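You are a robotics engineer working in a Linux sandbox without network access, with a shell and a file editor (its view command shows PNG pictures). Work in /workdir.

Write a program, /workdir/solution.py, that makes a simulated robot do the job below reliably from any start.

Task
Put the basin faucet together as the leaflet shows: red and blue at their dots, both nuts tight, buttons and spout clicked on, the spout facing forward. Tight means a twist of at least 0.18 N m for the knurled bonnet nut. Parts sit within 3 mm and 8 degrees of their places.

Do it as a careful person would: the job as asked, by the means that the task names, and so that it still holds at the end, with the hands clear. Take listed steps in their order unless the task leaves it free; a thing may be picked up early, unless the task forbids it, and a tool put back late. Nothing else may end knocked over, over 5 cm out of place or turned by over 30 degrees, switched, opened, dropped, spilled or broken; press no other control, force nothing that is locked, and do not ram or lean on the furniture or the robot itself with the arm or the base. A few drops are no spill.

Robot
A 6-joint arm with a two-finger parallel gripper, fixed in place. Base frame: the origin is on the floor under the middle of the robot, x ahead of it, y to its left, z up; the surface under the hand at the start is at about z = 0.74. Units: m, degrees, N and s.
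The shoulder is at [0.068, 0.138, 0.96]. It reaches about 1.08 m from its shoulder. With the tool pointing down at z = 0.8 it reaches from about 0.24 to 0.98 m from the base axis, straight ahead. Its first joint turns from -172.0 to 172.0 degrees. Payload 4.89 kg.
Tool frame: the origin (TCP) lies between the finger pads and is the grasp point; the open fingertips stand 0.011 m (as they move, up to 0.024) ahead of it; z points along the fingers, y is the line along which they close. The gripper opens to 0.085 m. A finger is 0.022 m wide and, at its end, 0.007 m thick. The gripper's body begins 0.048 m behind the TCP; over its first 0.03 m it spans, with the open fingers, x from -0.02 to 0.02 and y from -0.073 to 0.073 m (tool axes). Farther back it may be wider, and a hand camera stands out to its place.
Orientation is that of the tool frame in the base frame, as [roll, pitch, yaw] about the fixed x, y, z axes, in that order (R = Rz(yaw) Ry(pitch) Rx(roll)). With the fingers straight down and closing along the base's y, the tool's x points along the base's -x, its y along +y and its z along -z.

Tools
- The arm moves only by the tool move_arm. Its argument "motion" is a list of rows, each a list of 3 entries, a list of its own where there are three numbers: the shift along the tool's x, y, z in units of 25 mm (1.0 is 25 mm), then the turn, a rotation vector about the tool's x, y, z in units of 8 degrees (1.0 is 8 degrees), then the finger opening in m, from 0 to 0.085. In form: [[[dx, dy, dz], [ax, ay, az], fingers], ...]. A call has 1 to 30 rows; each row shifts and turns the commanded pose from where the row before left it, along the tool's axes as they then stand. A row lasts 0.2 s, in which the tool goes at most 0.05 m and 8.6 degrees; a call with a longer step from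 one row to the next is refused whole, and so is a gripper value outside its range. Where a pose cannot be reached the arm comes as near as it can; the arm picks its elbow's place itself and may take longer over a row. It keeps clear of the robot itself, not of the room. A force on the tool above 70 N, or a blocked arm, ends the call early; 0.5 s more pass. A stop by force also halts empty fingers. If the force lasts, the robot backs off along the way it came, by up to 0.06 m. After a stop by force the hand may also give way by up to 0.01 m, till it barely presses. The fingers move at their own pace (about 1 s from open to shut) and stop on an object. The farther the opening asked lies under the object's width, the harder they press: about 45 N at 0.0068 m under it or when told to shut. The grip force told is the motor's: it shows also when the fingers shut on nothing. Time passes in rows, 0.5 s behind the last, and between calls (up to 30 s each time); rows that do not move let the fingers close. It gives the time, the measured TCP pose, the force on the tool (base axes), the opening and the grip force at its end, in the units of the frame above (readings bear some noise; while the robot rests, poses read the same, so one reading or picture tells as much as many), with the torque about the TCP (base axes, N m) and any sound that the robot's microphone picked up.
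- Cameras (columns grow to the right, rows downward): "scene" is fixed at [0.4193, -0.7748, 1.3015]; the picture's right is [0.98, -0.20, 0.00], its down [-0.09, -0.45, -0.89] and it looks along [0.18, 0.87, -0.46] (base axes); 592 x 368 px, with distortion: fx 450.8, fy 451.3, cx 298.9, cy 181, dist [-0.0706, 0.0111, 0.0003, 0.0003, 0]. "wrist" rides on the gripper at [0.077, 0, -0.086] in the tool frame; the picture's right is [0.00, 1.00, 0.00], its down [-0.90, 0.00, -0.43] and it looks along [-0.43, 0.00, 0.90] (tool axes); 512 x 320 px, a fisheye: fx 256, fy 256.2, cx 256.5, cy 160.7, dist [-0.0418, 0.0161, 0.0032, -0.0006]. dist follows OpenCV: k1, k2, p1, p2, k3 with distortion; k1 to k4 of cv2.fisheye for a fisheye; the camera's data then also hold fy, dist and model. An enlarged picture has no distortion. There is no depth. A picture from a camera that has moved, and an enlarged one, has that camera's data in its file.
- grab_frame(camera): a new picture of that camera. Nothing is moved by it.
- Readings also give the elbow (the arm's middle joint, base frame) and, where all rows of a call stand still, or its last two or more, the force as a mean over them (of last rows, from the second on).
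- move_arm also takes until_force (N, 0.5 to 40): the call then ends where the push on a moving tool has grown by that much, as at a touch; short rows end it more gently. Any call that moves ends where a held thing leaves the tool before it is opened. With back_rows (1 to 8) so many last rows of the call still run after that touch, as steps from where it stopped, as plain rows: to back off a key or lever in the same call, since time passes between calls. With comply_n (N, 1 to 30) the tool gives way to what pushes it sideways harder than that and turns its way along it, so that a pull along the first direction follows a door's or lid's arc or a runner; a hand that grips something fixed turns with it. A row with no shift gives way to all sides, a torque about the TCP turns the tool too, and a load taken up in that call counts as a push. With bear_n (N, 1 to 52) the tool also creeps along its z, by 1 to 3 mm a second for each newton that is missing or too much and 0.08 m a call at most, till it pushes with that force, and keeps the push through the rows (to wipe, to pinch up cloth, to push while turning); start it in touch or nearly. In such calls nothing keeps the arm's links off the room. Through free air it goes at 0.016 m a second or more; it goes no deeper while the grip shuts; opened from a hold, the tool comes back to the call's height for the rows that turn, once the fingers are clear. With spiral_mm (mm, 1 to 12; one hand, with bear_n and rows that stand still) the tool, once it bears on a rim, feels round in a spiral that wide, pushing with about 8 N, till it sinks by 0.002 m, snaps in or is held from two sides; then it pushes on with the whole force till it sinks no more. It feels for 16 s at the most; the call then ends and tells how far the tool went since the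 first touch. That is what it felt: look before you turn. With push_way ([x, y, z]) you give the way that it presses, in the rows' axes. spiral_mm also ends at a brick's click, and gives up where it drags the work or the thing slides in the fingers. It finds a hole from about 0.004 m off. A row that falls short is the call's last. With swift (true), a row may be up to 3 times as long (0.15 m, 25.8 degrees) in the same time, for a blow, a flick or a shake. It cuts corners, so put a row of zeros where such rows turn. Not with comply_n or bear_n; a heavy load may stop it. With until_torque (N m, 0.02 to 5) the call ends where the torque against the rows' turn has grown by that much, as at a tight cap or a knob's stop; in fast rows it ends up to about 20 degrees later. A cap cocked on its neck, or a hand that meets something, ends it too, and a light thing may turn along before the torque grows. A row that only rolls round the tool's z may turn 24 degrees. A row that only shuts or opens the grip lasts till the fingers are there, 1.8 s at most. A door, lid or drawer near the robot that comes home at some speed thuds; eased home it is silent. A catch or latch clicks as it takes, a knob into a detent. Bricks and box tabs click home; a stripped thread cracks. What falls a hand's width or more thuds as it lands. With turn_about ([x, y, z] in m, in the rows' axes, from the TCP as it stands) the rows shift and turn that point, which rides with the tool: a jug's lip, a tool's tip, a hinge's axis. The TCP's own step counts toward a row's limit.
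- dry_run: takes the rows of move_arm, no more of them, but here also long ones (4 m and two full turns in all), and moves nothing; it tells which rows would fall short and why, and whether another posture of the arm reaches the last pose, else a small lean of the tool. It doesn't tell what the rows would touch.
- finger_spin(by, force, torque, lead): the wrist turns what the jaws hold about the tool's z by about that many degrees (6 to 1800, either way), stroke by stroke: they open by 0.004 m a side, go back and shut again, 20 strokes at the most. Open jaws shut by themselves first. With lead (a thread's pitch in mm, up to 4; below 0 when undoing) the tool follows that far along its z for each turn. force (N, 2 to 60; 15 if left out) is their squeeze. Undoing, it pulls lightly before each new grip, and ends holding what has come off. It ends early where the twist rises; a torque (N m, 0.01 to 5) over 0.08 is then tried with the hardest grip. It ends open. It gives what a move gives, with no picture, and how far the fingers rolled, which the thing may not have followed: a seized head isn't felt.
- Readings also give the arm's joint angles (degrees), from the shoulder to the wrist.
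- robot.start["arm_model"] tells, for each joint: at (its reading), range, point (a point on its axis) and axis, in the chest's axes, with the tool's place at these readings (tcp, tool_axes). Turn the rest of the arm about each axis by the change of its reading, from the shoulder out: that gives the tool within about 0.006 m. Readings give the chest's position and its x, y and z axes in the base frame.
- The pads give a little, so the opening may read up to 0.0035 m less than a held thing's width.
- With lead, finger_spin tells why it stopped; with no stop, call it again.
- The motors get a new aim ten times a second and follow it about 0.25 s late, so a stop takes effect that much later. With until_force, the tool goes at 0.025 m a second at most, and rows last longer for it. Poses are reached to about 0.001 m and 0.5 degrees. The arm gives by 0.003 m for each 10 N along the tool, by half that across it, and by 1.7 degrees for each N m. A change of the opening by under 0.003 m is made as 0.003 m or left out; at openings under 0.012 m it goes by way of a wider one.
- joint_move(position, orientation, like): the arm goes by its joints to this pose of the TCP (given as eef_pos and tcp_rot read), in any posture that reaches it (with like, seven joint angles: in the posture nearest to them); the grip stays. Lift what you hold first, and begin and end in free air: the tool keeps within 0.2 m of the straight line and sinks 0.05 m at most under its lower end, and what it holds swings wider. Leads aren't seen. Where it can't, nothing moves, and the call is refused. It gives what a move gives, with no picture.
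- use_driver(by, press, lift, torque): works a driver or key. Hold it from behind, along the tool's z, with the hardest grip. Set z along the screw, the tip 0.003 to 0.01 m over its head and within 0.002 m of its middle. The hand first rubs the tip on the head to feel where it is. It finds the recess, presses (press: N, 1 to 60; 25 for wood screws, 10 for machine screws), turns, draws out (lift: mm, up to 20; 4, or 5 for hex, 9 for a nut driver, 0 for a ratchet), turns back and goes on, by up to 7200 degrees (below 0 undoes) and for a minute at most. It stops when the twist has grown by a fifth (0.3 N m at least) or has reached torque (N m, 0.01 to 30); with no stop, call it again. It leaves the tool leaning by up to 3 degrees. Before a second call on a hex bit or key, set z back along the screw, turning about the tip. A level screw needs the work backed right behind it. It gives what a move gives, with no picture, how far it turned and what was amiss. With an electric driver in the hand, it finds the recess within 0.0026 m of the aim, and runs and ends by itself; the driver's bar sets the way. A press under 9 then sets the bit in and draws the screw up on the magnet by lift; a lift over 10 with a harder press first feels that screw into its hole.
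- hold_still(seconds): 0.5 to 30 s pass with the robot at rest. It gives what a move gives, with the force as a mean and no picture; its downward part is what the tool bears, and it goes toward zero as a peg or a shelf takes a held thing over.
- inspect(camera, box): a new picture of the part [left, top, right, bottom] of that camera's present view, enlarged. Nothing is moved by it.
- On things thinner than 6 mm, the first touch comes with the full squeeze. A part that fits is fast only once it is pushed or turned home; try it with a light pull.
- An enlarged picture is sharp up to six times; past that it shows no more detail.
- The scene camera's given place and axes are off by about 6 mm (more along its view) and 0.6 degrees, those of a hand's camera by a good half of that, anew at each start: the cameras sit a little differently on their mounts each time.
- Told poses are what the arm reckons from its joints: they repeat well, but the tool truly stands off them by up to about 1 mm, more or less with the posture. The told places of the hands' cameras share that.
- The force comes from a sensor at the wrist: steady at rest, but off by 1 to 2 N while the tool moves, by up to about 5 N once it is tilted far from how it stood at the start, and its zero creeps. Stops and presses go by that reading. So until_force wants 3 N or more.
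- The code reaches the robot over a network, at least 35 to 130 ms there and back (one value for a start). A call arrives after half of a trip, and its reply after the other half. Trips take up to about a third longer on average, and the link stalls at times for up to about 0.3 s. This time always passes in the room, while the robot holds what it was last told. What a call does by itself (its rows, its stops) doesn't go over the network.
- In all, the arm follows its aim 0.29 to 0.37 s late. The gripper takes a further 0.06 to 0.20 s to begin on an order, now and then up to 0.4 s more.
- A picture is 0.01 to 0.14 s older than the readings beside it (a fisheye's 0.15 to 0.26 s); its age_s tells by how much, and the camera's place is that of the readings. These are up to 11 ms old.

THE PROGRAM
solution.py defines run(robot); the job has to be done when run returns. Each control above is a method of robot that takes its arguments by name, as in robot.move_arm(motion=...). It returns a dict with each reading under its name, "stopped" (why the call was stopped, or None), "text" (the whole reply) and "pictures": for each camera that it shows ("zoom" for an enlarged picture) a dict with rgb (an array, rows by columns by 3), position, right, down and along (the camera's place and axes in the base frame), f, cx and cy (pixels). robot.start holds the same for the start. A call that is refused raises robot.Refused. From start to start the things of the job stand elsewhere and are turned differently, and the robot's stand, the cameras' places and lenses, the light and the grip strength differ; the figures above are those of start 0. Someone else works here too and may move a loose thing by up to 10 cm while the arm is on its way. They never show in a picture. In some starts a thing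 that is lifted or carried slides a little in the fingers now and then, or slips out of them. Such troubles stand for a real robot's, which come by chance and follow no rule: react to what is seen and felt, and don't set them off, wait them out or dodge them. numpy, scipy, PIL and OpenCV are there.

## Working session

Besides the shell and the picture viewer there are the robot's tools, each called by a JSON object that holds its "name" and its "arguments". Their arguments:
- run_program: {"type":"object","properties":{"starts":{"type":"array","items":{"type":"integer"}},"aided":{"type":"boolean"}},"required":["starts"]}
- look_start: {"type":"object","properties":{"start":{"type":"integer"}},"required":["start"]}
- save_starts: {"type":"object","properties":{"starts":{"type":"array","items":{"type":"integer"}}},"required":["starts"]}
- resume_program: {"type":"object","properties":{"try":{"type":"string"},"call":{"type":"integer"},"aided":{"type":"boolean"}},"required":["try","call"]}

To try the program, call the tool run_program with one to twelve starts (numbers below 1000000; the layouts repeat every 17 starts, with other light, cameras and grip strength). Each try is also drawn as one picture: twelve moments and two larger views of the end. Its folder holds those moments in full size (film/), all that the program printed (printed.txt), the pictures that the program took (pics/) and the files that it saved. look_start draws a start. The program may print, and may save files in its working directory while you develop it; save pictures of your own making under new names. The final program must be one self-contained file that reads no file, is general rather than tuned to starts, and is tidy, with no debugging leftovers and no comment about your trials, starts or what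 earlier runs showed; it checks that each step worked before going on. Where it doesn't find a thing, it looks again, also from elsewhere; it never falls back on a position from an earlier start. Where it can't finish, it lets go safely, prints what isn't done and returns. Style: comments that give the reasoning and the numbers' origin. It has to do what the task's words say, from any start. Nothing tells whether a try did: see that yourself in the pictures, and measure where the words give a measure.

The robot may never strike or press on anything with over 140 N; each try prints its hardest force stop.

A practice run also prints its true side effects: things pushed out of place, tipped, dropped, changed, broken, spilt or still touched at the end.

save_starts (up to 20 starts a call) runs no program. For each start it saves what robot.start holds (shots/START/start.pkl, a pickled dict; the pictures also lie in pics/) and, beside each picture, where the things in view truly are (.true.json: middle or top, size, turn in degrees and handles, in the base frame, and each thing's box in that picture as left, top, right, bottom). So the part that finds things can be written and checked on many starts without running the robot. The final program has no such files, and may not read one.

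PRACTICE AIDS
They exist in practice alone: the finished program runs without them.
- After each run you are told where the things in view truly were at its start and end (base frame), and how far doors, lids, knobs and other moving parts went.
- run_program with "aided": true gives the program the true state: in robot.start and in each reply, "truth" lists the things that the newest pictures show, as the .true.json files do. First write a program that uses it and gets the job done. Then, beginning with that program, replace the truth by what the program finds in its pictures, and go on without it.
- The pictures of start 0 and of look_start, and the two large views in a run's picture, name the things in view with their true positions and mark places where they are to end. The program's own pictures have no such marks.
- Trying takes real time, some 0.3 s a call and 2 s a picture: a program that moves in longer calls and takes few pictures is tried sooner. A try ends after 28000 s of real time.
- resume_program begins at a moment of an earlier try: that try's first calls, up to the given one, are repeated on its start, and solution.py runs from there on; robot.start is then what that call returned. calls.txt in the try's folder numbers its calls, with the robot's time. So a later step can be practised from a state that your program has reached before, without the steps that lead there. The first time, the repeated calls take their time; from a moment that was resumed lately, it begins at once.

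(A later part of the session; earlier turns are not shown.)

```bash
cd /workdir && wc -l src/*.py && cat src/h_hands.py
```

```text
   278 src/a_geometry.py
   151 src/b_things.py
     3 src/build.py
   229 src/c_vision.py
   320 src/d_search.py
   204 src/e_arm.py
    98 src/f_world.py
   239 src/g_scout.py
   308 src/h_hands.py
   323 src/i_job.py
  2153 total


# ------------------------------------------------------------ handling parts

# pose is the tool's in the part's frame; opening is the fingers' on their way to it.
Grip = namedtuple("Grip", "pose width opening cost working")
APPROACH = 0.05  # the hand comes to a grip, and leaves it, along the fingers for so far


def openings(width):
    """The fingers pass 9 mm from a part; where that is too wide, 4 mm."""
    return [(round(width + 0.018, 3), 0), (round(width + 0.008, 3), 0.4)]


def from_above(fingertips, width, spins, openings):
    """Grips along a part's axis, with the fingertips so high on it."""
    return [Grip(shift((fingertips + fingertip(width)) * Z) @ tool_attitude(spin), width, opening, cost, True)
            for opening, cost in openings for spin in spins]


def working_grips(part):
    hold = part.holds[0]
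    return from_above(part.fingertips, hold.width, hold.spins, openings(hold.width))


def other_grips(part, places):
    """Grips from any side in which the hand comes from above, and clears the table, at all these places."""
    grips = []
    # Tilted pads reach the flat seal only with their corners, but being soft it needs less contact (mm).
    asides, least_contact = ((0, -6, 6, -8, 8), 2) if part is SEAL else ((0, -6, 6), 3)
    offsets = np.array(list(itertools.product(asides, (3, 5, 8, 12, 16)))) * MM
    for hold in part.holds:
        way = hold.end - hold.start
        line = hold.start + spaced(0, 1, MM / np.linalg.norm(way))[:, None] * way
        closed, tip = gripper(round(hold.width, 3)), fingertip(hold.width)
        # A point of the hold's line comes to lie on the pad: so far aside, and so far from the fingertips.
        on_pad = np.tile(np.c_[offsets[:, 0], 0 * offsets[:, 0], tip - offsets[:, 1]], (5, 1))
        on_line = np.repeat(line[(spaced(0, len(line), len(line) / 4.5)).astype(int)], len(offsets), axis=0)
        for spin, pitch in itertools.product(hold.spins, np.arange(-180, 180, 7.5)):
            axes = axes_along(unit(way)) @ tool_attitude(spin, pitch)[:3, :3]
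            tilts = np.array([angle(place[:3, :3] @ axes[:, 2], -Z) for place in places])
            slants = np.array([abs(place[2, :3] @ axes[:, 1]) for place in places])
            if tilts.max() > 62 or slants.max() > 0.55:
                continue
            origins = on_line - on_pad @ axes.T
            local = (line - origins[:, None]) @ axes
            # Contact counts in full where it lies 4 mm or more inside the pad's edges.
            inside = np.minimum(0.011 - abs(local[..., 0]), 0.015 - abs(tip - 0.015 - local[..., 2]))
            contact = np.clip(inside / (4 * MM), 0, 1).sum(1)
            fingers = origins[:, None] + closed.corners[:FINGER_CORNERS] @ axes.T
            lowest = np.min([carry(place, fingers)[..., 2].min(1) for place in places], 0) - TABLE
            lever = np.linalg.norm(on_line - part.middle, axis=1)
            costs = hold.cost + 6 / (contact + 0.1) + 8 * lever + ((tilts / 55) ** 2).sum() + 2 * slants.sum()
            costs[(lowest < np.maximum(1.2 * MM, 0.012 * slants.max())) | (contact < least_contact)] = np.inf
            # Part of a long hold may be hemmed in, so each 12 mm of it offers its best grip.
            for stretch in np.array_split(np.arange(len(costs)), max(1, len(line) // 12)):
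                for index in sorted(stretch[costs[stretch] < costs[stretch].min() + 0.5], key=costs.item):
                    place = pose(axes, origins[index])
                    # A pad's edge that rides up on a bend by as little as 1 mm tips the part by some degrees.
                    near = np.vstack([part.skin[::5], part.skin[abs(part.skin - on_line[index]).max(1) < 0.018]])
                    if Body(closed, place).distance(near).min() > -0.3 * MM:
                        grips += [Grip(place, hold.width, opening, costs[index] + cost, False)
                                  for opening, cost in openings(hold.width)]
                        break
    return sorted(grips, key=lambda grip: grip.cost)


def access(room, tool, grip):
    """What it costs to come to a grip or to leave it: the less room, the more; inf if there is none."""
    if room.kinematics.solve(tool) is None:
        return np.inf
    cost = 0
    for place, width in ((tool, round(grip.width, 3)), (tool, grip.opening),
                         (tool @ shift(-APPROACH / 2 * Z), grip.opening), (tool @ shift(-APPROACH * Z), grip.opening),
                         (shift(APPROACH * Z) @ tool, round(grip.width, 3))):
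        clearance = room.clearance(place, width)
        if clearance < 2 * MM:
            return np.inf
        cost += 0.5 * (1 - clearance / room.AMPLE) ** 4
    return cost


def likeness(tool, other):
    """1 for two poses in which the fingers stand alike, fading over 20 mm or 20 degrees."""
    apart = abs(inverse(tool) @ other) - np.eye(4)
    return np.exp(-((apart / [0.5, 0.5, 0.5, 0.02]) ** 2).sum())


Plan = namedtuple("Plan", "cost grip goal")


class Hands:
    """Takes parts up, sees how they lie in the fingers, and puts them down."""

    def __init__(self, arm, world, scout):
        self.arm, self.world, self.scout = arm, world, scout
        self.name = None  # of the part that the fingers are at
        self.grip = None  # the last one taken
        self.taken = self.lifted = None  # the tool's poses at that grip and after the lift from it
        self.failed = []  # the tool's poses at grips that came to nothing

    def plan(self, name, grips, goals, finally_at=None):
        """The best way to take a part and to bring it to one of the goals (pose and cost), or None.

        With finally_at, the wrist must be able to turn the part on from the goal to that pose.
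        """
        body, room, solve = self.world.things[name], self.world.room(name), self.arm.kinematics.solve
        best = Plan(np.inf, None, None)
        for grip in grips:
            if grip.cost >= best.cost:
                break
            tool = body.pose @ grip.pose
            cost = grip.cost + access(room, tool, grip) + sum(likeness(tool, failed) for failed in self.failed)
            if cost >= best.cost:
                continue
            roll = solve(tool)[0][5]
            cost += abs(roll - self.arm.angles()[5]) / 900
            rolls = {index: posture[0][5] for index, (goal, _) in enumerate(goals)
                     if (posture := solve(goal @ grip.pose))}
            if finally_at is not None:
                last = solve(finally_at @ grip.pose)
                rolls = {index: there for index, there in rolls.items() if last and abs(last[0][5] - there) < 180}
            reachable = [(cost + goals[index][1] + abs(there - roll) / 900, index) for index, there in rolls.items()]
            for so_far, index in sorted(reachable)[:8]:
                goal = goals[index][0]
                if so_far < best.cost and (total := so_far + access(room, goal @ grip.pose, grip)) < best.cost:
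                    best = Plan(total, grip, goal)
        return best if best.grip else None

    def close_on(self, name, grip):
        """Go to a part, check that it is still there, and close the fingers on it."""
        arm, world = self.arm, self.world
        body = world.things[name]
        tool = body.pose @ grip.pose
        self.grip, arm.opening = grip, grip.opening
        self.failed.append(tool)
        travel(arm, world.room(), tool @ shift(-APPROACH * Z))
        view = self.scout.view(body.middle(), 2 * body.shape.radius + 0.02)
        score, seen = best_fit([view], [body], world.others(name), freedom((3, 3, 0), (0, 0, 0)), 3 * MM)
        if score < 0.8 * LIKELY or np.linalg.norm(seen.middle() - body.middle()) > 4 * MM:
            raise Setback("it is no longer where it was seen")
        self.name = name
        if arm.feel(tool, 7) or np.linalg.norm((arm.tool - tool)[:3, 3]) > 3 * MM:
            raise Setback("the fingers met something on their way")
        # 7 mm under a rigid part's width gives the full squeeze; the soft seal gives way by as much.
        arm.grip(grip.width - 7 * MM)
        if body.shape is not SEAL and not -4 * MM < arm.width - grip.width < 1 * MM:
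            raise Setback("the fingers did not close on it")
        # The fingers centre the part between them; the other ways it lies as the tool came to stand.
        arm.held = body.at(shift((inverse(arm.tool) @ tool)[:3, 3] * [1, 0, 1]) @ inverse(grip.pose))
        self.taken, self.lifted = tool, shift(APPROACH * Z) @ tool
        del world.things[name], self.failed[-1]

    def lift(self, plumb):
        """Raise the held part; unless plumb, at the slant that best frees it from what it leans on."""
        arm, room, way = self.arm, self.world.room(), Z
        if not plumb:
            ways = [Z] + [unit(Z + slant * out) for slant in (0.4, 1) for out in circle(1, 1)]
            width = round(arm.width, 3)

            def freeness(way):
                tools = [shift(way * far) @ arm.tool for far in np.linspace(0.01, APPROACH, 5)]
                return 0.02 * way[2] + sum(min(room.distance(arm.held.at(tool @ arm.held.pose)),
                                               room.clearance(tool, width), 8 * MM) for tool in tools)
            way = max(ways, key=freeness)
        self.lifted = shift(APPROACH * way) @ arm.aim
        if arm.feel(self.lifted, 14):
            raise Setback("it is caught on something")

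    def check_held(self):
        """See how the part lies in the fingers: it may have slid or swung between the pads."""
        arm, others, axes = self.arm, self.world.others(), self.arm.tool[:3, :3]
        shape = squeezed_seal(arm.held.pose[1, :3]) if arm.held.shape is SEAL else arm.held.shape
        body = Body(shape, self.held_pose())
        if shape is SPOUT:  # from so near, a picture of all of it would be too coarse
            views = [self.scout.view(carry(body.pose, end), 0.075) for end in SPOUT_ENDS]
        else:
            views = [self.scout.view(body.middle(), 2 * shape.radius + 0.025)]
        play = freedom((0.3, 0.2, 0.3), (0.3, 0, 0.3) if not self.grip.working else (0, 0, 0), axes)
        score, seen = best_fit(views, [body], others, play, 2 * MM)
        # Its weight can only slide it down between the pads, and swing the lopsided spout about them.
        pads, closing = carry(arm.tool, (fingertip(arm.width) - 6 * MM) * Z), axes[:, 1]
        sinking = unit(closing[2] * closing - Z)
        swings = (0, -7, 7, -16, 16) if shape is SPOUT else (0,)
        # A slide along the line of sight can't be told from one picture; it will be felt.
        slides = (0, 3, 6, 10) if angle(sinking, pads - views[0].eye) > 20 else (0,)
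        free = np.column_stack([play, np.r_[sinking, 0, 0, 0] * max(slides) / 3 * MM,
                                np.r_[np.cross(closing, body.middle() - pads), closing] * np.radians(max(swings) / 3)])
        guesses = [body.at(shift(slid * MM * sinking) @ about(pads, turn(closing, swung)) @ body.pose)
                   for slid in slides for swung in swings]
        moved_score, moved = best_fit(views, guesses, others, free, 3 * MM)
        if max(score, moved_score) < 0.8 * FAINT:
            raise Setback("it can't be made out in the fingers")
        # One picture misjudges depth by 2 mm and tilt by 4 degrees, so only more than that is believed.
        change = untwist(inverse(seen.pose) @ moved.pose)
        if moved_score > max(score + 0.07, LIKELY) and (np.linalg.norm(moved.middle() - seen.middle()) > 2 * MM
                                                        or np.linalg.norm(change[3:]) > np.radians(4)):
            seen = moved
        arm.held = arm.held.at(inverse(arm.tool) @ seen.pose)

    def held_pose(self):
        return self.arm.tool @ self.arm.held.pose

    def over(self, goal, height):
        """The tool's pose that has the held part so high over a goal."""
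        return shift(height * Z) @ goal @ inverse(self.arm.held.pose)

    def hover(self, goal, height):
        """Carry the held part to so high over a goal, and set it right there by a look."""
        travel(self.arm, self.world.room(), self.over(goal, height))
        self.check_held()
        self.arm.move(straight(self.arm.aim, self.over(goal, height), 0.01))

    def let_go(self, place=None):
        """Open and withdraw. place is where the part comes to lie, if not just as it was last seen in the fingers."""
        arm = self.arm
        self.world.things[self.name], arm.held = arm.held.at(self.held_pose() if place is None else place), None
        arm.grip(self.grip.opening)
        self.withdraw()

    def touch(self, name, grip):
        """Bring the empty fingertips down on top of a part, as the grip tells."""
        self.grip, tool = grip, self.world.things[name].pose @ grip.pose
        travel(self.arm, self.world.room(), shift(APPROACH * Z) @ tool)
        self.name = name
        self.arm.grip(grip.opening)
        if not self.arm.feel(shift(-4 * MM * Z) @ tool, 5, 2 * MM):
            raise Setback("the fingertips do not feel it")

    def withdraw(self):
        self.name = None
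        self.arm.feel(self.arm.aim @ shift(-APPROACH * Z), 12)

    def clear(self):
        """After a setback, get the hand empty and clear; a part that is still in it goes back the way it came."""
        arm = self.arm
        if arm.held:
            arm.unload()
            try:
                arm.feel(shift(APPROACH * Z) @ arm.aim, 14)
                travel(arm, self.world.room(), self.lifted)
            except Setback:
                if not arm.held:
                    raise
                # With no way back, it is set down on what lies below.
                arm.feel(shift(-(height_of(arm.fingertips()) - 2) * MM * Z) @ arm.aim, 4, 2 * MM)
                return self.let_go()
            arm.feel(self.taken, 4, 2 * MM)
            self.let_go(self.taken @ inverse(self.grip.pose))
        elif self.name:
            self.world.last_seen[self.name] = arm.fingertips()
            arm.unload()
            arm.grip(max(arm.width, self.grip.opening))
            self.withdraw()

    def set_aside(self, name):
        """Move a part that is too far, hemmed in or the wrong way up to a free spot. Tells whether there was a way."""
        body = self.world.things[name]
        part, spot = body.shape, self.world.free_spot(name, body.middle())
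        if part is SPOUT:
            on_side = [turn(X, 90), turn(X, -90)]
        else:
            on_side = [lying(part)[0] @ spin for spin in yaws(360, 30)]
        # What fell on a deck is gripped as if it lay on the table, with 1 mm more room under the fingers.
        raised = floor_under(body.middle(), self.world.others(name)) - TABLE
        lowered = shift(-(raised + MM) * Z) @ body.pose if raised and part is not SPOUT else body.pose
        # The hand tilts by 60 degrees at most, so what is upside down is first laid on its side. Tilted
        # fingertips may reach past a small part; it then has to be let go a little over the table.
        choices = [on_side] if part in (SPOUT, ROD) else [[np.eye(4)]] + [on_side] * (not upright(body))
        for attitudes, floor in itertools.product(choices, (TABLE, TABLE + 4 * MM, TABLE + 8 * MM)):
            plans = []
            for attitude in attitudes:
                place = resting(part, attitude, spot, floor).pose
                goals = [(about(spot, yaw) @ place, 0) for yaw in yaws(360, 30)]
                plans.append(self.plan(name, other_grips(part, [lowered, place]), goals))
            if plan := min(filter(None, plans), key=lambda plan: plan.cost, default=None):
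                self.close_on(name, plan.grip)
                self.lift(plumb=False)
                self.hover(plan.goal, 0.025)
                self.arm.feel(self.over(plan.goal, -APPROACH), 4, 2 * MM)
                self.let_go(resting(part, pose(plan.goal[:3, :3]), spot).pose)
                return True
        return False

    def move_neighbour(self, name):
        """Set aside a loose part that leaves less than a finger's room beside this one. Tells whether one was."""
        things = self.world.things
        return any(self.scout.locate(other) and self.set_aside(other) for other in KIT
                   if other in things.keys() - self.world.mounted - {name}
                   and things[other].distance(things[name].skin()).min() < 0.025)

    def drag_clear(self, name):
        """Draw a hemmed-in part out into the open, with the shut fingertips bearing lightly on its top."""
        arm, room, body = self.arm, self.world.room(name), self.world.things[name]
        skin = body.skin()
        top = skin[skin[:, 2] > skin[:, 2].max() - MM].mean(0)
        way = max(circle(1, 0.3), key=lambda way: sum(room.distance(body.at(shift(far * MM * way) @ body.pose))
                                                      for far in (5, 10, 20, 40)))
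        # The fingertips are 22 mm wide, so they still bear on the top when they keep 8 mm off to the open side.
        grips = [Grip(inverse(body.pose) @ shift(top + aside * MM * way + fingertip(0) * Z) @ tool_attitude(yaw),
                      0, 0, aside / 20, False) for aside in (0, 4, 8) for yaw in range(0, 360, 15)]
        plan = self.plan(name, grips, [(shift(0.04 * way) @ body.pose, 0)])
        if not plan:
            raise Setback("there is no way to take hold of it")
        self.touch(name, plan.grip)
        arm.bear(5, straight(arm.aim, shift(0.04 * way) @ arm.aim, 2 * MM))
        self.world.things[name] = body.at(plan.goal)
        self.withdraw()
```

```bash
cd /workdir && cat src/i_job.py
```

```text
# ------------------------------------------------------------------ the job

# Heights of a part's foot over the table, in mm: clear of all that stands at its seat, past
# the last ledge on which it can catch on its way down, the most that passes for home, and home.
Heights = namedtuple("Heights", "clear entered passable home")
Step = namedtuple("Step", "name place heights finish")

# Push fits take 45 N at most, and 52 N is all that the arm can bear on them with. The
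# arm is a spring that lets fly when a fit gives way, so the push grows in small steps.
PUSHES = (12, 19, 26, 33, 40, 46, 52, 52)


class Assembly:
    """The leaflet's steps: each is tried till a look at the result bears it out."""

    def __init__(self, robot):
        self.arm = Arm(robot)
        self.world = World(self.arm.kinematics)
        self.scout = Scout(self.arm, self.world)
        self.hands = Hands(self.arm, self.world, self.scout)
        self.silent = set()

    def steps(self):
        base = self.world.things["base"]
        views = self.scout.look_round(carry(base.pose, np.r_[0, DOTS[0][1], 21] * MM), 0.26, 2)
        dots = [square(carry(base.pose, np.r_[dot, 21] * MM), 3 * MM, MM) for dot in DOTS]
        redness = [paint_share(views, dot, RED).mean() - paint_share(views, dot, BLUE).mean() for dot in dots]
        if abs(redness[0] - redness[1]) < 0.2:
            raise Setback("the red and the blue dot are not to be seen")
        valves = dict(zip(("hot", "cold"), SOCKETS if redness[0] > redness[1] else SOCKETS[::-1]))
        self.pair_up(base.pose[:3, 0] * valves["hot"][0])
        layers = (("cartridge", Heights(66, 49.5, 37.2, 35), self.push_home),
                  ("nut", Heights(104, 52.5, 45.8, 44.4), self.screw_down),
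                  ("cover", Heights(104, 32.5, 32, 30), self.leave),
                  ("handle", Heights(104, 75.5, 74.5, 72.8), self.leave),
                  ("button", Heights(106, 93, 92, 90), self.click_on))
        return [*(Step(f"{side} {kind}", socket, heights, finish)
                  for kind, heights, finish in layers for side, socket in valves.items()),
                Step("seal", POST, Heights(72, 62, 36.5, 34.5), self.push_over),
                Step("spout", POST, Heights(72, 50, 45, 42.5), self.swing_and_click),
                Step("lift rod", GUIDE, Heights(66, 38, 34.5, 32), self.leave)]

    def pair_up(self, hot_side):
        """Of two like parts each valve gets the one on its side, so that none is carried across the work."""
        things = self.world.things
        for hot, cold in ((f"hot {kind}", f"cold {kind}") for kind in ("nut", "cover", "handle")):
            if hot in things and cold in things and (things[hot].middle() - things[cold].middle()) @ hot_side < 0:
                things[hot], things[cold] = things[cold], things[hot]

    def seat(self, step):
        """The part's pose at home. The spout's x, and so its nozzle, points to the base's front."""
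        return self.world.things["base"].pose @ shift(np.r_[step.place, step.heights.home] * MM) @ turn(Z, -90)

    def seats(self, step):
        """The poses at which the part may be put on, each with a cost."""
        part = KIT[step.name]
        if part is SPOUT:
            # It swivels till it clicks, so it may go on askew if the hand needs the room beside a valve.
            return [(self.seat(step) @ turn(Z, yaw), abs(yaw) / 300) for yaw in range(-50, 51, 10)]
        return [(self.seat(step) @ yaw, 0) for yaw in yaws(360, part.period or 30)]

    def is_on(self, step):
        """Whether the part has been put on its seat, home or not."""
        body = self.world.things[step.name]
        # The seal swivels on the post's tip as on a ball.
        aside, tilt = (4, 40) if body.shape is SEAL else (6, 12)
        return (np.linalg.norm((body.pose - self.seat(step))[:2, 3]) < aside * MM and angle(body.pose[:3, 2], Z) < tilt
                and height_of(body.pose) < step.heights.clear - 6)

    def locate(self, step):
        """Make sure where the part is. Its seat is looked at first if it was last there, and else last."""
        world, name = self.world, step.name
        last = world.things[name].pose[:3, 3] if name in world.things else world.last_seen.get(name, np.zeros(3))
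        if np.linalg.norm((last - self.seat(step)[:3, 3])[:2]) < 0.03 and self.inspect(step):
            return
        if not (self.scout.locate(name) or self.inspect(step)):
            raise Setback("it is nowhere to be seen")

    def plan_working_grip(self, step, goals):
        part = KIT[step.name]
        return self.hands.plan(step.name, working_grips(part), goals, self.seat(step) if part is SPOUT else None)

    def bring(self, step):
        """Put the part on its seat from wherever it lies, and keep hold of it."""
        name, part, hands = step.name, KIT[step.name], self.hands
        # What lies upside down and far away has to be set aside three times.
        for _ in range(4):
            self.locate(step)
            if self.is_on(step):
                return
            body = self.world.things[name]
            plan = upright(body) and self.plan_working_grip(step, self.seats(step))
            if not plan and part in (SPOUT, ROD):
                plan = hands.plan(name, other_grips(part, [body.pose, self.seat(step)]), self.seats(step))
            if plan:
                hands.close_on(name, plan.grip)
                hands.lift(plumb=plan.grip.working and part is not SPOUT)
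                hands.hover(plan.goal, (step.heights.clear - step.heights.home) * MM)
                return self.work_down(step)
            if not (hands.set_aside(name) or hands.move_neighbour(name)):
                hands.drag_clear(name)
        raise Setback("it could not be brought into a good grip")

    def work_down(self, step):
        """Lower the held part. Where it stops, push lightly, then feel round for the way in, then rock it."""
        arm, hands = self.arm, self.hands
        if arm.held.shape is SEAL:
            # Its hole is squeezed too narrow for the post, so it is only set on the post's tip, 59 mm up.
            arm.feel(shift((59 - height_of(hands.held_pose())) * MM * Z) @ arm.aim, 4, 2 * MM)
            return
        spiral = functools.partial(arm.bear, 10, spiral_mm=3)
        remedies = [lambda: arm.bear(10), spiral, spiral, lambda: self.rock(2), spiral, lambda: self.rock(3), spiral]
        while True:
            way = max(height_of(hands.held_pose()) - step.heights.home + 6, 3)
            if not arm.feel(shift(-way * MM * Z) @ arm.aim, 4, 2 * MM):
                raise Setback("it finds nothing to rest on")
            if height_of(hands.held_pose()) < step.heights.entered:
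                return
            if not remedies:
                raise Setback("it does not go on")
            remedies.pop(0)()
            arm.unload()

    def rock(self, degrees):
        """Bear on the held part while it is tilted and twisted to and fro about its foot."""
        foot = self.hands.held_pose()[:3, 3]
        turns = [turn(axis, side * degrees) for side in (1, -1) for axis in (X, Y, 1.5 * Z)] + [np.eye(4)]
        self.arm.bear(12, [about(foot, rock) @ self.arm.aim for rock in turns for _ in range(3)])

    def release(self, step):
        self.hands.let_go()
        if not (self.inspect(step) and self.is_on(step)):
            raise Setback("it did not stay on its seat")

    def hold(self, step):
        """Have the part, which is on its seat, in the working grip and as far down as it goes freely."""
        arm, hands = self.arm, self.hands
        if arm.held and hands.grip.working:
            return
        if arm.held:
            self.release(step)
        plan = self.plan_working_grip(step, [(self.world.things[step.name].pose, 0)])
        if not plan:
            raise Setback("there is no room to take hold of it")
        hands.close_on(step.name, plan.grip)
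        self.work_down(step)

    def press(self, done):
        """Bear down ever harder till it is done, and a step harder to be sure."""
        arm, width, sure = self.arm, self.arm.width, False
        for force in PUSHES:
            arm.bear(force)
            if sure:
                break
            if "passed its limit" in str(arm.reply["stopped"]) or arm.width > width + 1.4 * MM:
                raise Setback("the fingers are slipping off it")
            sure = done()
        arm.unload()

    def touch_top(self, step, top, width):
        """Set the empty fingertips, width apart, on the part's top, which lies at least so many mm over the table."""
        self.world.things[step.name] = Body(KIT[step.name], self.seat(step))
        # The fingers pass closer to the post than a plan allows, so they are planned for a little wider.
        grips = from_above((top - step.heights.home) * MM, width + 3 * MM, ALL_ROUND, [(width + 3 * MM, 0)])
        plan = self.hands.plan(step.name, grips, [(self.seat(step), 0)])
        if not plan:
            raise Setback("there is no room to press on it")
        self.hands.touch(step.name, plan.grip._replace(opening=width))

    # The ways to finish a step. Each begins with the part on its seat.

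    def leave(self, step):
        """Covers, handles and the rod just rest in their places."""
        if not self.arm.held:
            self.hold(step)
        self.hands.let_go()

    def push_home(self, step):
        """The pads slip at some 20 N; the fingertips then push on the cartridge's neck, 37 mm over its foot."""
        self.hold(step)
        self.press(lambda: height_of(self.arm.fingertips()) < step.heights.home + 37.5)
        self.hands.let_go(self.seat(step))

    def screw_down(self, step):
        """0.25 N m leaves a good margin over the 0.18 asked for. The thread has three turns of 1.75 mm."""
        arm = self.arm
        self.hold(step)
        self.world.things[step.name], arm.held = Body(NUT, self.seat(step)), None
        for _ in range(4):
            arm.note(arm.robot.finger_spin(by=1080, force=15, torque=0.25, lead=1.75), resync=True)
            if stopped := arm.reply["stopped"]:
                break
        arm.opening = arm.width
        self.hands.withdraw()
        if "rose to the torque" not in str(stopped):
            raise Setback("it does not get tight")

    def click_on(self, step):
        if self.arm.held:
            self.release(step)
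        self.touch_top(step, step.heights.home + 10.8, 0)
        self.press(lambda: self.arm.clicked)
        self.hands.withdraw()
        self.demand_click(step)

    def push_over(self, step):
        """Let go on the post's tip, 60 mm up, the seal rounds out but may hang askew.

        Fingertips 12 mm apart can't skid off it; they level it and push it flush
        with the tip. Then they straddle the post and push it the rest of the way.
        """
        arm, top = self.arm, step.heights.home + 8
        if arm.held:
            # Let go at once it may spring off the post, so the fingers first ease off and follow it down.
            seal, arm.held = arm.held, None
            arm.grip(0.029)
            arm.feel(shift(-2.5 * MM * Z) @ arm.aim, 3, 1 * MM)
            arm.held = seal
            self.release(step)
        if height_of(self.world.things[step.name].middle()) > 56:
            self.touch_top(step, 62.5, 0.012)
            arm.bear(15)
            # A millimetre off centre, it hangs on the post's bevel however hard it is pressed.
            if height_of(arm.fingertips()) > 63.5:
                arm.bear(15, spiral_mm=3)
            arm.unload()
            self.hands.withdraw()
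        self.touch_top(step, top, 0.021)
        self.press(lambda: height_of(arm.fingertips()) < top + 2)
        if height_of(arm.fingertips()) < top - 4:
            raise Setback("it is not under the fingertips")
        self.hands.withdraw()

    def swing_and_click(self, step):
        """Once it has clicked the spout no longer swivels, so it is turned to the front first."""
        arm, hands, seat = self.arm, self.hands, self.seat(step)
        self.hold(step)
        # It hangs a little askew on its post, too, which would jam it.
        now = hands.held_pose()
        goal = pose(seat[:3, :3], np.r_[seat[:2, 3], now[2, 3]])
        arm.follow(paced(lambda share: blend(now, goal, share) @ inverse(now) @ arm.aim, 2 * MM),
                   steer=False, until_force=25)
        self.press(lambda: arm.clicked)
        hands.let_go(seat)
        self.demand_click(step)

    def demand_click(self, step):
        """A click moves a part by only 2 mm, too little to be sure of by eye, so a silent one gets a second go."""
        if self.arm.clicked:
            return
        if step.name not in self.silent:
            self.silent.add(step.name)
            raise Setback("it has not clicked")
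        print(f"No click was heard from the {step.name}, though it was pressed twice with all force.")

    def inspect(self, step, sides=3):
        """Look at the part's seat from several sides. Tells whether it is there, and if so notes how it lies."""
        world, seat, part = self.world, self.seat(step), KIT[step.name]
        others = world.others(step.name)
        views = self.scout.look_round(carry(seat, part.middle) + 0.01 * Z, 2 * part.radius + 0.04,
                                      sides + 2 * (part is SPOUT), others)
        heights = (0, 5) if part is SPOUT else (0, 2, 5, 9, 14, 19, 24)
        guesses = [Body(part, shift(high * MM * Z) @ seat @ yaw)
                   for high in heights for yaw in yaws(part.period or 1, 7.5)]
        guesses.sort(key=lambda guess: -quality(views, guess, others))
        found = best_fit(views, guesses[:8], others, freedom((1, 1, 3), (3, 3, 10)), (8 if part is SPOUT else 3) * MM)
        if part is SPOUT:
            found = best_fit(views, [found[1]], others, ANY_WAY, 4 * MM)
            if found[0] < SURE:
                found = best_of([found, find_spout(views, world.table, found[1].middle(), others, 5)])
        elif part is SEAL or found[0] < SURE:
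            level = seat @ turn(Z, skew_of(found[1].pose, seat, part.period))
            slants = (15, 35, 55, 75) if part is SEAL else (15, 35)
            tilts = [turn(axis, degrees) for axis in circle(1, 1) for degrees in slants]
            guesses = [Body(part, shift(high * MM * Z) @ level @ tilt) for high in (5, 12, 19, 26) for tilt in tilts]
            found = best_of([found, best_fit(views, guesses, others, ANY_WAY, 4 * MM)])
        there = found[0] > credible(part, seated=True)
        if there:
            world.things[step.name] = found[1]
        return there

    def is_home(self, step):
        """Whether the part was seen at home, with a margin to the task's 3 mm and 8 degrees."""
        (part, place), seat = self.world.things[step.name], self.seat(step)
        aside = (carry(place, part.middle * Z) - seat[:3, 3])[:2]
        return (np.linalg.norm(aside) < 2.5 * MM and height_of(place) < step.heights.passable
                and angle(place[:3, 2], Z) < 6.5 and abs(skew_of(place, seat, part.period)) < 6.5)

    def check(self, step):
        """Three views can misjudge a height by some mm, so six have to agree before the work is done again."""
        if not any(self.inspect(step, sides) and self.is_home(step) for sides in (3, 6)):
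            raise Setback("it does not sit right")

    def mount(self, step):
        self.arm.clicked = False
        for _ in range(8):
            try:
                self.hands.clear()
                self.bring(step)
                step.finish(step)
                self.check(step)
                self.world.mounted.add(step.name)
                return print(f"The {step.name} is on.")
            except (Setback, self.arm.robot.Refused) as setback:
                print(f"The {step.name}: {setback}.")
                self.world.last_seen[step.name] = self.arm.fingertips()
        self.hands.clear()
        raise Setback(f"the {step.name} could not be put on")

    def work(self):
        self.scout.open_up()
        for step in self.steps():
            self.mount(step)


def run(robot):
    assembly = Assembly(robot)
    try:
        assembly.work()
    except (Setback, robot.Refused) as trouble:
        print(f"Stopped: {trouble}. Not done:", ", ".join(name for name in KIT if name not in assembly.world.mounted))
```

```bash
cd /workdir && cat src/a_geometry.py src/b_things.py
```

```text
"""Assemble the basin faucet of the leaflet with one arm and its hand camera.

Every thing is modelled by a few cylinders and boxes. The models are fitted to
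pictures to find the things, to see how a part lies in the fingers and to check
that it sits; the same models keep the hand clear of what it must not touch.

Poses are 4 x 4 matrices in the robot's base frame, in metres. The sizes of the
things are in millimetres, measured in enlarged pictures and with the gripper.
"""
import contextlib
import functools
import itertools
from collections import namedtuple

import cv2
import numpy as np
from scipy.spatial import cKDTree
from scipy.spatial.transform import Rotation

MM = 0.001
TABLE = 0.74  # height of the work surface, as the task gives it
X, Y, Z = np.eye(3)


class Setback(Exception):
    """A step went wrong in a way that a fresh look and another try may mend."""


# ---------------------------------------------------------------- geometry

def unit(v):
    return v / (np.linalg.norm(v, axis=-1, keepdims=True) + 1e-12)


def pose(rotation=np.eye(3), position=(0, 0, 0)):
    matrix = np.eye(4)
    matrix[:3, :3], matrix[:3, 3] = rotation, position
    return matrix


def shift(vector):
    return pose(position=vector)


def twist(motion):
    """The pose for six numbers: a shift, then a rotation vector in radians."""
    return pose(cv2.Rodrigues(np.array(motion[3:], float))[0], motion[:3])


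def turn(axis, degrees):
    return twist(np.r_[0, 0, 0, axis * np.radians(degrees)])


def about(point, motion):
    """A turn carried out about a point instead of the origin."""
    return shift(point) @ motion @ shift(-point)


def untwist(matrix):
    return np.r_[matrix[:3, 3], Rotation.from_matrix(matrix[:3, :3]).as_rotvec()]


def inverse(matrix):
    return pose(matrix[:3, :3].T, -matrix[:3, :3].T @ matrix[:3, 3])


def carry(matrix, points):
    return points @ matrix[:3, :3].T + matrix[:3, 3]


def angle(a, b):
    return np.degrees(np.arccos(np.clip(unit(a) @ unit(b), -1, 1)))


def heading(vector):
    return np.degrees(np.arctan2(vector[1], vector[0]))


def skew_of(place, seat, period):
    """By how many degrees a pose is turned about z from a seat, for a thing that repeats with that period."""
    return period and (heading(place[:3, 0]) - heading(seat[:3, 0]) + period / 2) % period - period / 2


def height_of(place):
    """How many mm a point or a pose lies over the table."""
    return ((place[2, 3] if place.ndim == 2 else place[2]) - TABLE) / MM


def axes_along(z):
    """Right-handed axes whose third is z."""
    x = unit(np.cross(Y if abs(z[1]) < 0.9 else X, z))
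    return np.column_stack([x, np.cross(z, x), z])


def spaced(low, high, step):
    """Evenly spread values at most step apart that keep off both ends."""
    count = max(1, int(np.ceil((high - low) / step)))
    return low + (np.arange(count) + 0.5) * (high - low) / count


def circle(radius, step):
    """Unit vectors round the z axis, about step apart on a circle of that radius."""
    turns = spaced(0, 2 * np.pi, min(step / radius, np.pi / 4))
    return np.column_stack([np.cos(turns), np.sin(turns), 0 * turns])


# ------------------------------------------------------------------ solids

# What a pixel may show, as bits. Chrome counts as grey where it mirrors the
# ceiling or the walls; elsewhere it takes on the colour of the table.
GREEN, GREY, WOOD, BRASS, RED, BLUE, BLACK = (1 << bit for bit in range(7))

# radii is None for a box, else the radius at the lower and the upper end; rims
# tells which ends show an edge; bore is the radius of a hole along the axis.
Solid = namedtuple("Solid", "frame half paint radii rims bore")


def bar(start, end, radius, paint, taper=0, rims=(0, 1), bore=0):
    """A cylinder, or with taper a cone that widens by so much, between two points."""
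    start, end = np.array(start) * MM, np.array(end) * MM
    frame = pose(axes_along(unit(end - start)), (start + end) / 2)
    radii = np.array([radius, radius + taper]) * MM
    half = [radii.mean(), radii.mean(), np.linalg.norm(end - start) / 2]
    return Solid(frame, half, paint, radii, rims, bore * MM)


def drum(radius, low, high, paint, at=(0, 0), **details):
    return bar((*at, low), (*at, high), radius, paint, **details)


def box(xs, ys, zs, paint, rims=(0, 1)):
    low, high = np.sort([xs, ys, zs]).T * MM
    return Solid(shift((low + high) / 2), (high - low) / 2, paint, None, rims, 0)


def creases(solid, step):
    """Yield points on a solid's sharp edges, and the edges' directions there."""
    for end in solid.rims:
        height = Z * solid.half[2] * (2 * end - 1)
        if solid.radii is not None:
            for radius in filter(None, (solid.radii[end], solid.bore)):
                out = circle(radius, step)
                yield out * radius + height, np.cross(Z, out)
            continue
        for axis, side in itertools.product((0, 1), (-1, 1)):
            way, out = np.eye(3)[axis], np.eye(3)[1 - axis] * side
            along = spaced(-solid.half[axis], solid.half[axis], step)[:, None]
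            yield along * way + out * solid.half + height, 0 * along + way
    if solid.radii is None and len(solid.rims) == 2:
        along = spaced(-solid.half[2], solid.half[2], step)[:, None]
        for corner in itertools.product((-1, 1), (-1, 1), (0,)):
            yield along * Z + solid.half * corner, 0 * along + Z


def skin(solid, step=3 * MM):
    """Points all over a solid's surface."""
    ticks = [np.linspace(-h, h, int(2 * h / step) + 2) for h in solid.half]
    grid = np.stack(np.meshgrid(*ticks), -1).reshape(-1, 3)
    grid = grid[np.isclose(abs(grid), solid.half).any(1)]
    if solid.radii is not None:
        radius = np.interp(grid[:, 2], ticks[2][[0, -1]], solid.radii)
        reach = np.hypot(grid[:, 0], grid[:, 1]) + 1e-9
        side = np.isclose(abs(grid[:, :2]), solid.half[0]).any(1)
        grid[:, :2] *= np.where(side | (reach > radius), radius / reach, 1)[:, None]
    return carry(solid.frame, grid)


class Shape:
    """A union of solids in its own frame; grain is the spacing of its samples."""

    def __init__(self, solids, grain=1.5):
        self.solids, self.grain = solids, grain * MM
        self.axes = np.array([s.frame[:3, :3] for s in solids])
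        self.centres = np.array([s.frame[:3, 3] for s in solids])
        self.half = np.array([s.half for s in solids])
        self.round = np.array([s.radii is not None for s in solids])
        self.paint = np.array([s.paint for s in solids])
        self.bore = np.array([s.bore for s in solids])
        signs = np.array(list(itertools.product((-1, 1), repeat=3)))
        self.corners = np.vstack([carry(s.frame, signs * s.half) for s in solids])
        self.middle = (self.corners.min(0) + self.corners.max(0)) / 2
        self.radius = np.linalg.norm(self.corners - self.middle, axis=1).max()

    def skin(self):
        return np.vstack([skin(s) for s in self.solids])

    def creases(self):
        return [(carry(s.frame, points), ways @ s.frame[:3, :3].T)
                for s in self.solids for points, ways in creases(s, self.grain)]

    def edges(self, eye):
        """Points and directions of the creases and of the outline as seen from eye."""
        found = list(self.creases)
        for solid in self.solids:
            if solid.radii is None:
                continue
            x, y, z = carry(inverse(solid.frame), eye)
            slope = np.diff(solid.radii)[0] / (2 * solid.half[2])
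            # The outline of a cone is where its tangent plane holds the eye.
            cosine = (solid.half[0] + slope * z) / np.hypot(x, y)
            if abs(cosine) >= 1:
                continue
            along = spaced(-solid.half[2], solid.half[2], self.grain)[:, None]
            for side in np.arctan2(y, x) + np.arccos(cosine) * np.array([-1, 1]):
                out = np.array([np.cos(side), np.sin(side), 0])
                way = Z + slope * out
                found.append((carry(solid.frame, out * solid.half[0] + along * way),
                              0 * along + solid.frame[:3, :3] @ unit(way)))
        return found

    def distance(self, points):
        """How far each point lies outside the shape (inside: below zero)."""
        local = abs((points - self.centres[:, None]) @ self.axes)
        flat = local[self.round]
        flat[..., 0], flat[..., 1] = np.hypot(flat[..., 0], flat[..., 1]), 0
        local[self.round] = flat
        over = local - self.half[:, None]
        outside = np.linalg.norm(np.maximum(over, 0), axis=-1)
        return (outside + np.minimum(over.max(-1), 0)).min(0)

    def cast(self, eye, rays, grow=0.0):
        """How far each ray goes till it meets the grown shape (inf: never), and which solid."""
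        start = (eye - self.centres[:, None]) @ self.axes
        way = rays @ self.axes + 1e-12
        half = np.maximum(self.half[:, None] + grow, 1e-5)
        middle, spread = -start / way, half / abs(way)
        # For a cylinder one circle takes the place of the two pairs of side planes.
        o, d = start[self.round, :, :2], way[self.round, :, :2]
        speed = (d * d).sum(-1, keepdims=True)
        nearest = -(o * d).sum(-1, keepdims=True) / speed
        room = half[self.round, :, :1] ** 2 - ((o + nearest * d) ** 2).sum(-1, keepdims=True)
        middle[self.round, :, :2] = nearest
        spread[self.round, :, :2] = np.sign(room) * np.sqrt(abs(room) / speed)
        enter, leave = (middle - spread).max(-1), (middle + spread).min(-1)
        depth = np.where((enter < leave) & (enter > 0), enter, np.inf)
        return depth.min(0), depth.argmin(0)

    def surface(self, points, solid):
        """The normals at points on these solids, and whether each lies in a bore."""
        local = np.einsum("ni,nij->nj", points - self.centres[solid], self.axes[solid])
        face = (abs(local) - self.half[solid]).argmax(1)
        reach = np.hypot(local[:, 0], local[:, 1])
        normals = np.eye(3)[face] * np.sign(local)
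        side = self.round[solid] & (reach > self.half[solid, 0] - 1e-6)
        normals[side] = unit(local[side] * [1, 1, 0])
        return np.einsum("nij,nj->ni", self.axes[solid], normals), reach < self.bore[solid]


class Body(namedtuple("Body", "shape pose")):
    """A shape at a place."""

    def at(self, place):
        return Body(self.shape, place)

    def middle(self):
        return carry(self.pose, self.shape.middle)

    def skin(self):
        return carry(self.pose, self.shape.skin)

    def distance(self, points):
        return self.shape.distance(carry(inverse(self.pose), points))

    def cast(self, eye, rays, grow=0.0):
        return self.shape.cast(carry(inverse(self.pose), eye), rays @ self.pose[:3, :3], grow)


def first_hit(bodies, eye, rays, grow):
    """How far each ray goes till it meets one of the bodies."""
    depth = np.full(len(rays), np.inf)
    for body in bodies:
        aside = np.linalg.norm(np.cross(body.middle() - eye, rays), axis=1)
        near = aside < body.shape.radius + grow
        if near.any():
            depth[near] = np.minimum(depth[near], body.cast(eye, rays[near], grow)[0])
    return depth


# -------------------------------------------------------------- the things
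# Each part has its origin in the middle of its foot and z along its axis.

# A line in a part on which both pads can bear, the part's width across it, the
# closing directions round that line in degrees, and a cost if it is a poor hold.
Hold = namedtuple("Hold", "start end width spins cost")
ALL_ROUND, SQUARE_ON = np.arange(0, 360, 15), np.arange(0, 360, 90)


class Part(Shape):
    """A piece of the kit.

    mark is the paint by which it is first noticed and the size of that patch;
    period is the turn about z after which it is the same again (0: it is round);
    fingertips is their height on it in the working grip, from above on the first hold.
    """

    def __init__(self, solids, mark, period, holds, fingertips, grain=1):
        super().__init__(solids, grain)
        self.mark, self.size, self.period, self.fingertips = mark[0], mark[1] * MM, period, fingertips * MM
        self.holds = holds


def hold_along(start, end, width, spins=ALL_ROUND, cost=0):
    return Hold(np.array(start) * MM, np.array(end) * MM, width * MM, spins, cost)


def upright_hold(low, high, *details):
    return hold_along(low * Z, high * Z, *details)


def bevelled(radius, low, high, bevel, paint, rims=(0, 1), at=(0, 0), bore=0, underbore=0):
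    """A cylinder whose upper edge is cut off at 45 degrees, with the holes in its top and its foot."""
    return [drum(radius, low, high - bevel, paint, at, rims=rims, bore=underbore),
            drum(radius, high - bevel, high, paint, at, taper=-bevel, rims=(1,), bore=bore)]


def cartridge(colour):
    """A body with a coloured band, a neck, a square stem for the handle and a pin for the button."""
    solids = [drum(9.9, 0, 4.3, 0, rims=(0,)), drum(9.9, 4.3, 16.2, colour), drum(9.9, 16.2, 20.7, BRASS, rims=(1,)),
              *bevelled(7, 20.7, 37.1, 1.3, BRASS), box((-4.4, 4.4), (-4.4, 4.4), (37.1, 52.3), BRASS),
              *bevelled(2.9, 52.3, 60, 1.5, BRASS)]
    return Part(solids, (BRASS, 16), 90, [upright_hold(38, 52, 8.8, SQUARE_ON, 0.5), upright_hold(1, 20, 19.8)], 39)


def handle():
    """A square hub with a square hole and four arms that end in knobs."""
    solids = [box((-10.3, 10.3), (-10.3, 10.3), (0, 15.4), GREY)._replace(bore=5.5 * MM),
              box((-5, 5), (-5, 5), (14, 15.4), 0, rims=(1,))]
    for way in (X, Y, -X, -Y):
        a, b, c, d, e = (reach * way + 8 * Z for reach in (10, 20.3, 23, 25.5, 28.4))
        solids += [bar(a, b, 3.6, GREY, rims=()), bar(b, c, 3.4, GREY, taper=2.1, rims=()),
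                   bar(c, d, 5.5, GREY), bar(d, e, 5.5, GREY, taper=-3, rims=(1,))]
    # Friction also holds it 12 degrees askew, which is more than half the gap between the wrist's stops.
    askew = np.r_[SQUARE_ON - 12, SQUARE_ON + 12]
    holds = [upright_hold(5.5, 10.5, 56.8, SQUARE_ON), upright_hold(5.5, 10.5, 56.6, askew, 0.5)]
    return Part(solids, (GREY, 40), 90, holds, 2)


def spout():
    """A tube that rises from its socket, runs 98 mm along x and turns down to the nozzle."""
    quarter = np.linspace(0, np.pi / 2, 5)
    line = ([(0, 0, 26.8)] + [(25.7 - 25.7 * np.cos(a), 0, 61.5 + 25.7 * np.sin(a)) for a in quarter]
            + [(82.1 + 15.7 * np.sin(a), 0, 71.5 + 15.7 * np.cos(a)) for a in quarter] + [(97.8, 0, 55.3)])
    solids = [*bevelled(14.8, 0, 26.8, 3.2, GREY, underbore=11.6), drum(12.1, 43.7, 55.3, GREY, at=(97.8, 0)),
              *(bar(a, b, 11.3, GREY, rims=()) for a, b in zip(line, line[1:]))]
    holds = [upright_hold(31, 66, 22.6, (0, 180)), upright_hold(31, 66, 22.6),
             hold_along((23, 0, 87.2), (84, 0, 87.2), 22.6)]
    return Part(solids, (GREY, 23), 360, holds, 36, grain=2)


# The base has x from the left socket to the right one and its front at -y.
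SOCKETS = ((-100, 0), (100, 0))
DOTS = ((-100, -38), (100, -38))
POST, GUIDE = (0, -6), (0, 27)
PLATE = 30  # the top of its chrome plate


def base():
    solids = [box((-150, 150), (-44.5, 44.5), (0, 20), WOOD, rims=()),
              box((-128, 128), (-30, 36), (20, PLATE), GREY, rims=()),
              box((-172, 172), (-11, 11), (0, 6), 0, rims=()),
              drum(16, 30, 34, 0, at=POST, rims=()), *bevelled(9, 34, 60, 2, BRASS, at=POST, rims=(1,)),
              drum(6.7, 30, 53.6, 0, at=GUIDE, rims=(1,))]
    for socket, dot in zip(SOCKETS, DOTS):
        solids += [*bevelled(14.3, 30, 54.4, 0.9, BRASS, rims=(), at=socket, bore=12),
                   drum(4.6, 20, 21, RED | BLUE, at=dot, rims=(1,))]
    return Shape(solids, grain=1)


BASE = base()
HOLDER = (-83.5, 0)  # where the lift rod stands on the spout rest
REST = Shape([box((-94.6, 94.6), (-29.8, 29.8), (0, 11.5), WOOD),
              box((27.8, 57), (-21.8, 21.8), (11.5, 55.2), WOOD, rims=(1,)),
              drum(8.1, 11.5, 32, GREY, at=HOLDER, rims=(1,)), drum(9.1, 11.5, 29.5, GREY, at=(-55.5, 0), rims=(1,))],
             grain=3)
DECKS = {BASE: PLATE * MM, REST: 11.5 * MM}  # how high a part lies that has fallen on these
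CARTRIDGE = {colour: cartridge(colour) for colour in (RED, BLUE)}
BUTTON = {colour: Part(bevelled(9, 0, 10.8, 2.1, colour), (colour, 18), 0, [upright_hold(0, 8.7, 18)], 2)
          for colour in (RED, BLUE)}
NUT = Part([drum(17.7, 0, 12, BRASS, rims=(0,), bore=14.5), drum(17.7, 12, 15.4, BRASS, rims=(1,), bore=7.6)],
           (BRASS, 36), 0, [upright_hold(0, 15.4, 36.4)], 3, grain=1.5)
COVER = Part(bevelled(21.9, 0, 40.2, 2, GREY, bore=7.7, underbore=19.5), (GREY, 40), 0,
             [upright_hold(0, 38, 43.7)], 22, grain=1.5)
HANDLE = handle()
SEAL = Part([drum(15.5, 0, 8, BLACK, bore=9.5)], (BLACK, 30), 0, [upright_hold(0, 8, 31)], 1.5)
SPOUT = spout()
SPAN = np.array([0.049, 0, 0.087])  # the middle of the spout's level run
SPOUT_ENDS = np.array([[0, 0, 0.02], [0.098, 0, 0.06]])
ROD = Part([drum(2, 0, 65.5, GREY, rims=(0,)), drum(4.9, 65.5, 67.5, GREY, taper=2, rims=(0,)),
            *bevelled(6.9, 67.5, 81.5, 2.2, GREY)], (GREY, 14), 0, [upright_hold(67.5, 79, 13.7)], 64)

# These parts have much the same outline both ways up; the rim of a small hole tells their ends apart.
TELLTALES = {part: Shape([drum(radius, height - 0.1, height, 0, rims=(1,))], grain=0.5) for part, radius, height
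             in ((NUT, 7.6, 15.4), (COVER, 7.7, 40.2), (BUTTON[RED], 3.3, 0), (BUTTON[BLUE], 3.3, 0))}

# Large things come first: once found, they explain patches that small ones might be taken for.
KIT = {"spout": SPOUT, "lift rod": ROD, "hot cover": COVER, "cold cover": COVER, "hot nut": NUT, "cold nut": NUT,
       "hot cartridge": CARTRIDGE[RED], "cold cartridge": CARTRIDGE[BLUE], "hot button": BUTTON[RED],
       "cold button": BUTTON[BLUE], "seal": SEAL, "hot handle": HANDLE, "cold handle": HANDLE}


def squeezed_seal(closing):
    """The seal as it looks between pads that close along this direction: 24 mm wide, but as long as before."""
    return Shape([drum(12, 0, 8, BLACK, at=side * np.cross(closing, Z)[:2], bore=6) for side in (-3.5, 3.5)])


PADS = Shape([box((-10.6, 10.6), (side * 42.5, side * 44.2), (-25.7, 11.7), 0) for side in (-1, 1)], grain=1)


def fingertip(width):
    """How far the fingertips stand ahead of the TCP; they swing on links 57 mm long."""
    return 0.011 + 0.94 * (np.sqrt(0.0571 ** 2 - (width / 2 - 0.0049) ** 2) - 0.043)


@functools.lru_cache
def gripper(width):
    """The gripper in the tool frame: two wedge-shaped fingers, knuckles, links, palm, coupling, camera and wrist."""
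    half, tip = width / 2 / MM, fingertip(width) / MM
    span = max(half + 31, 64)
    limbs = [(x, half, half + thickness, tip - 37, tip - back)
             for x, thickness, back in ((11, 7.5, 0), (7.5, 15, 3), (9, 20, 10), (11, 25, 22))]
    limbs += [(14, half, half + 30, tip - 50, tip - 36), (20, 8, span, -50, tip - 50)]
    solids = [box((-x, x), (side * inner, side * outer), zs, 0) for x, inner, outer, *zs in limbs for side in (-1, 1)]
    return Shape([*solids, box((-20, 20), (-span, span), (-100, -48), 0), drum(42, -150, -70, 0),
                  box((30, 105), (-22, 22), (-135, -72), 0), drum(45, -290, -150, 0)])


FINGER_CORNERS = 64  # so many of the gripper's corners, the first, belong to its fingers
```

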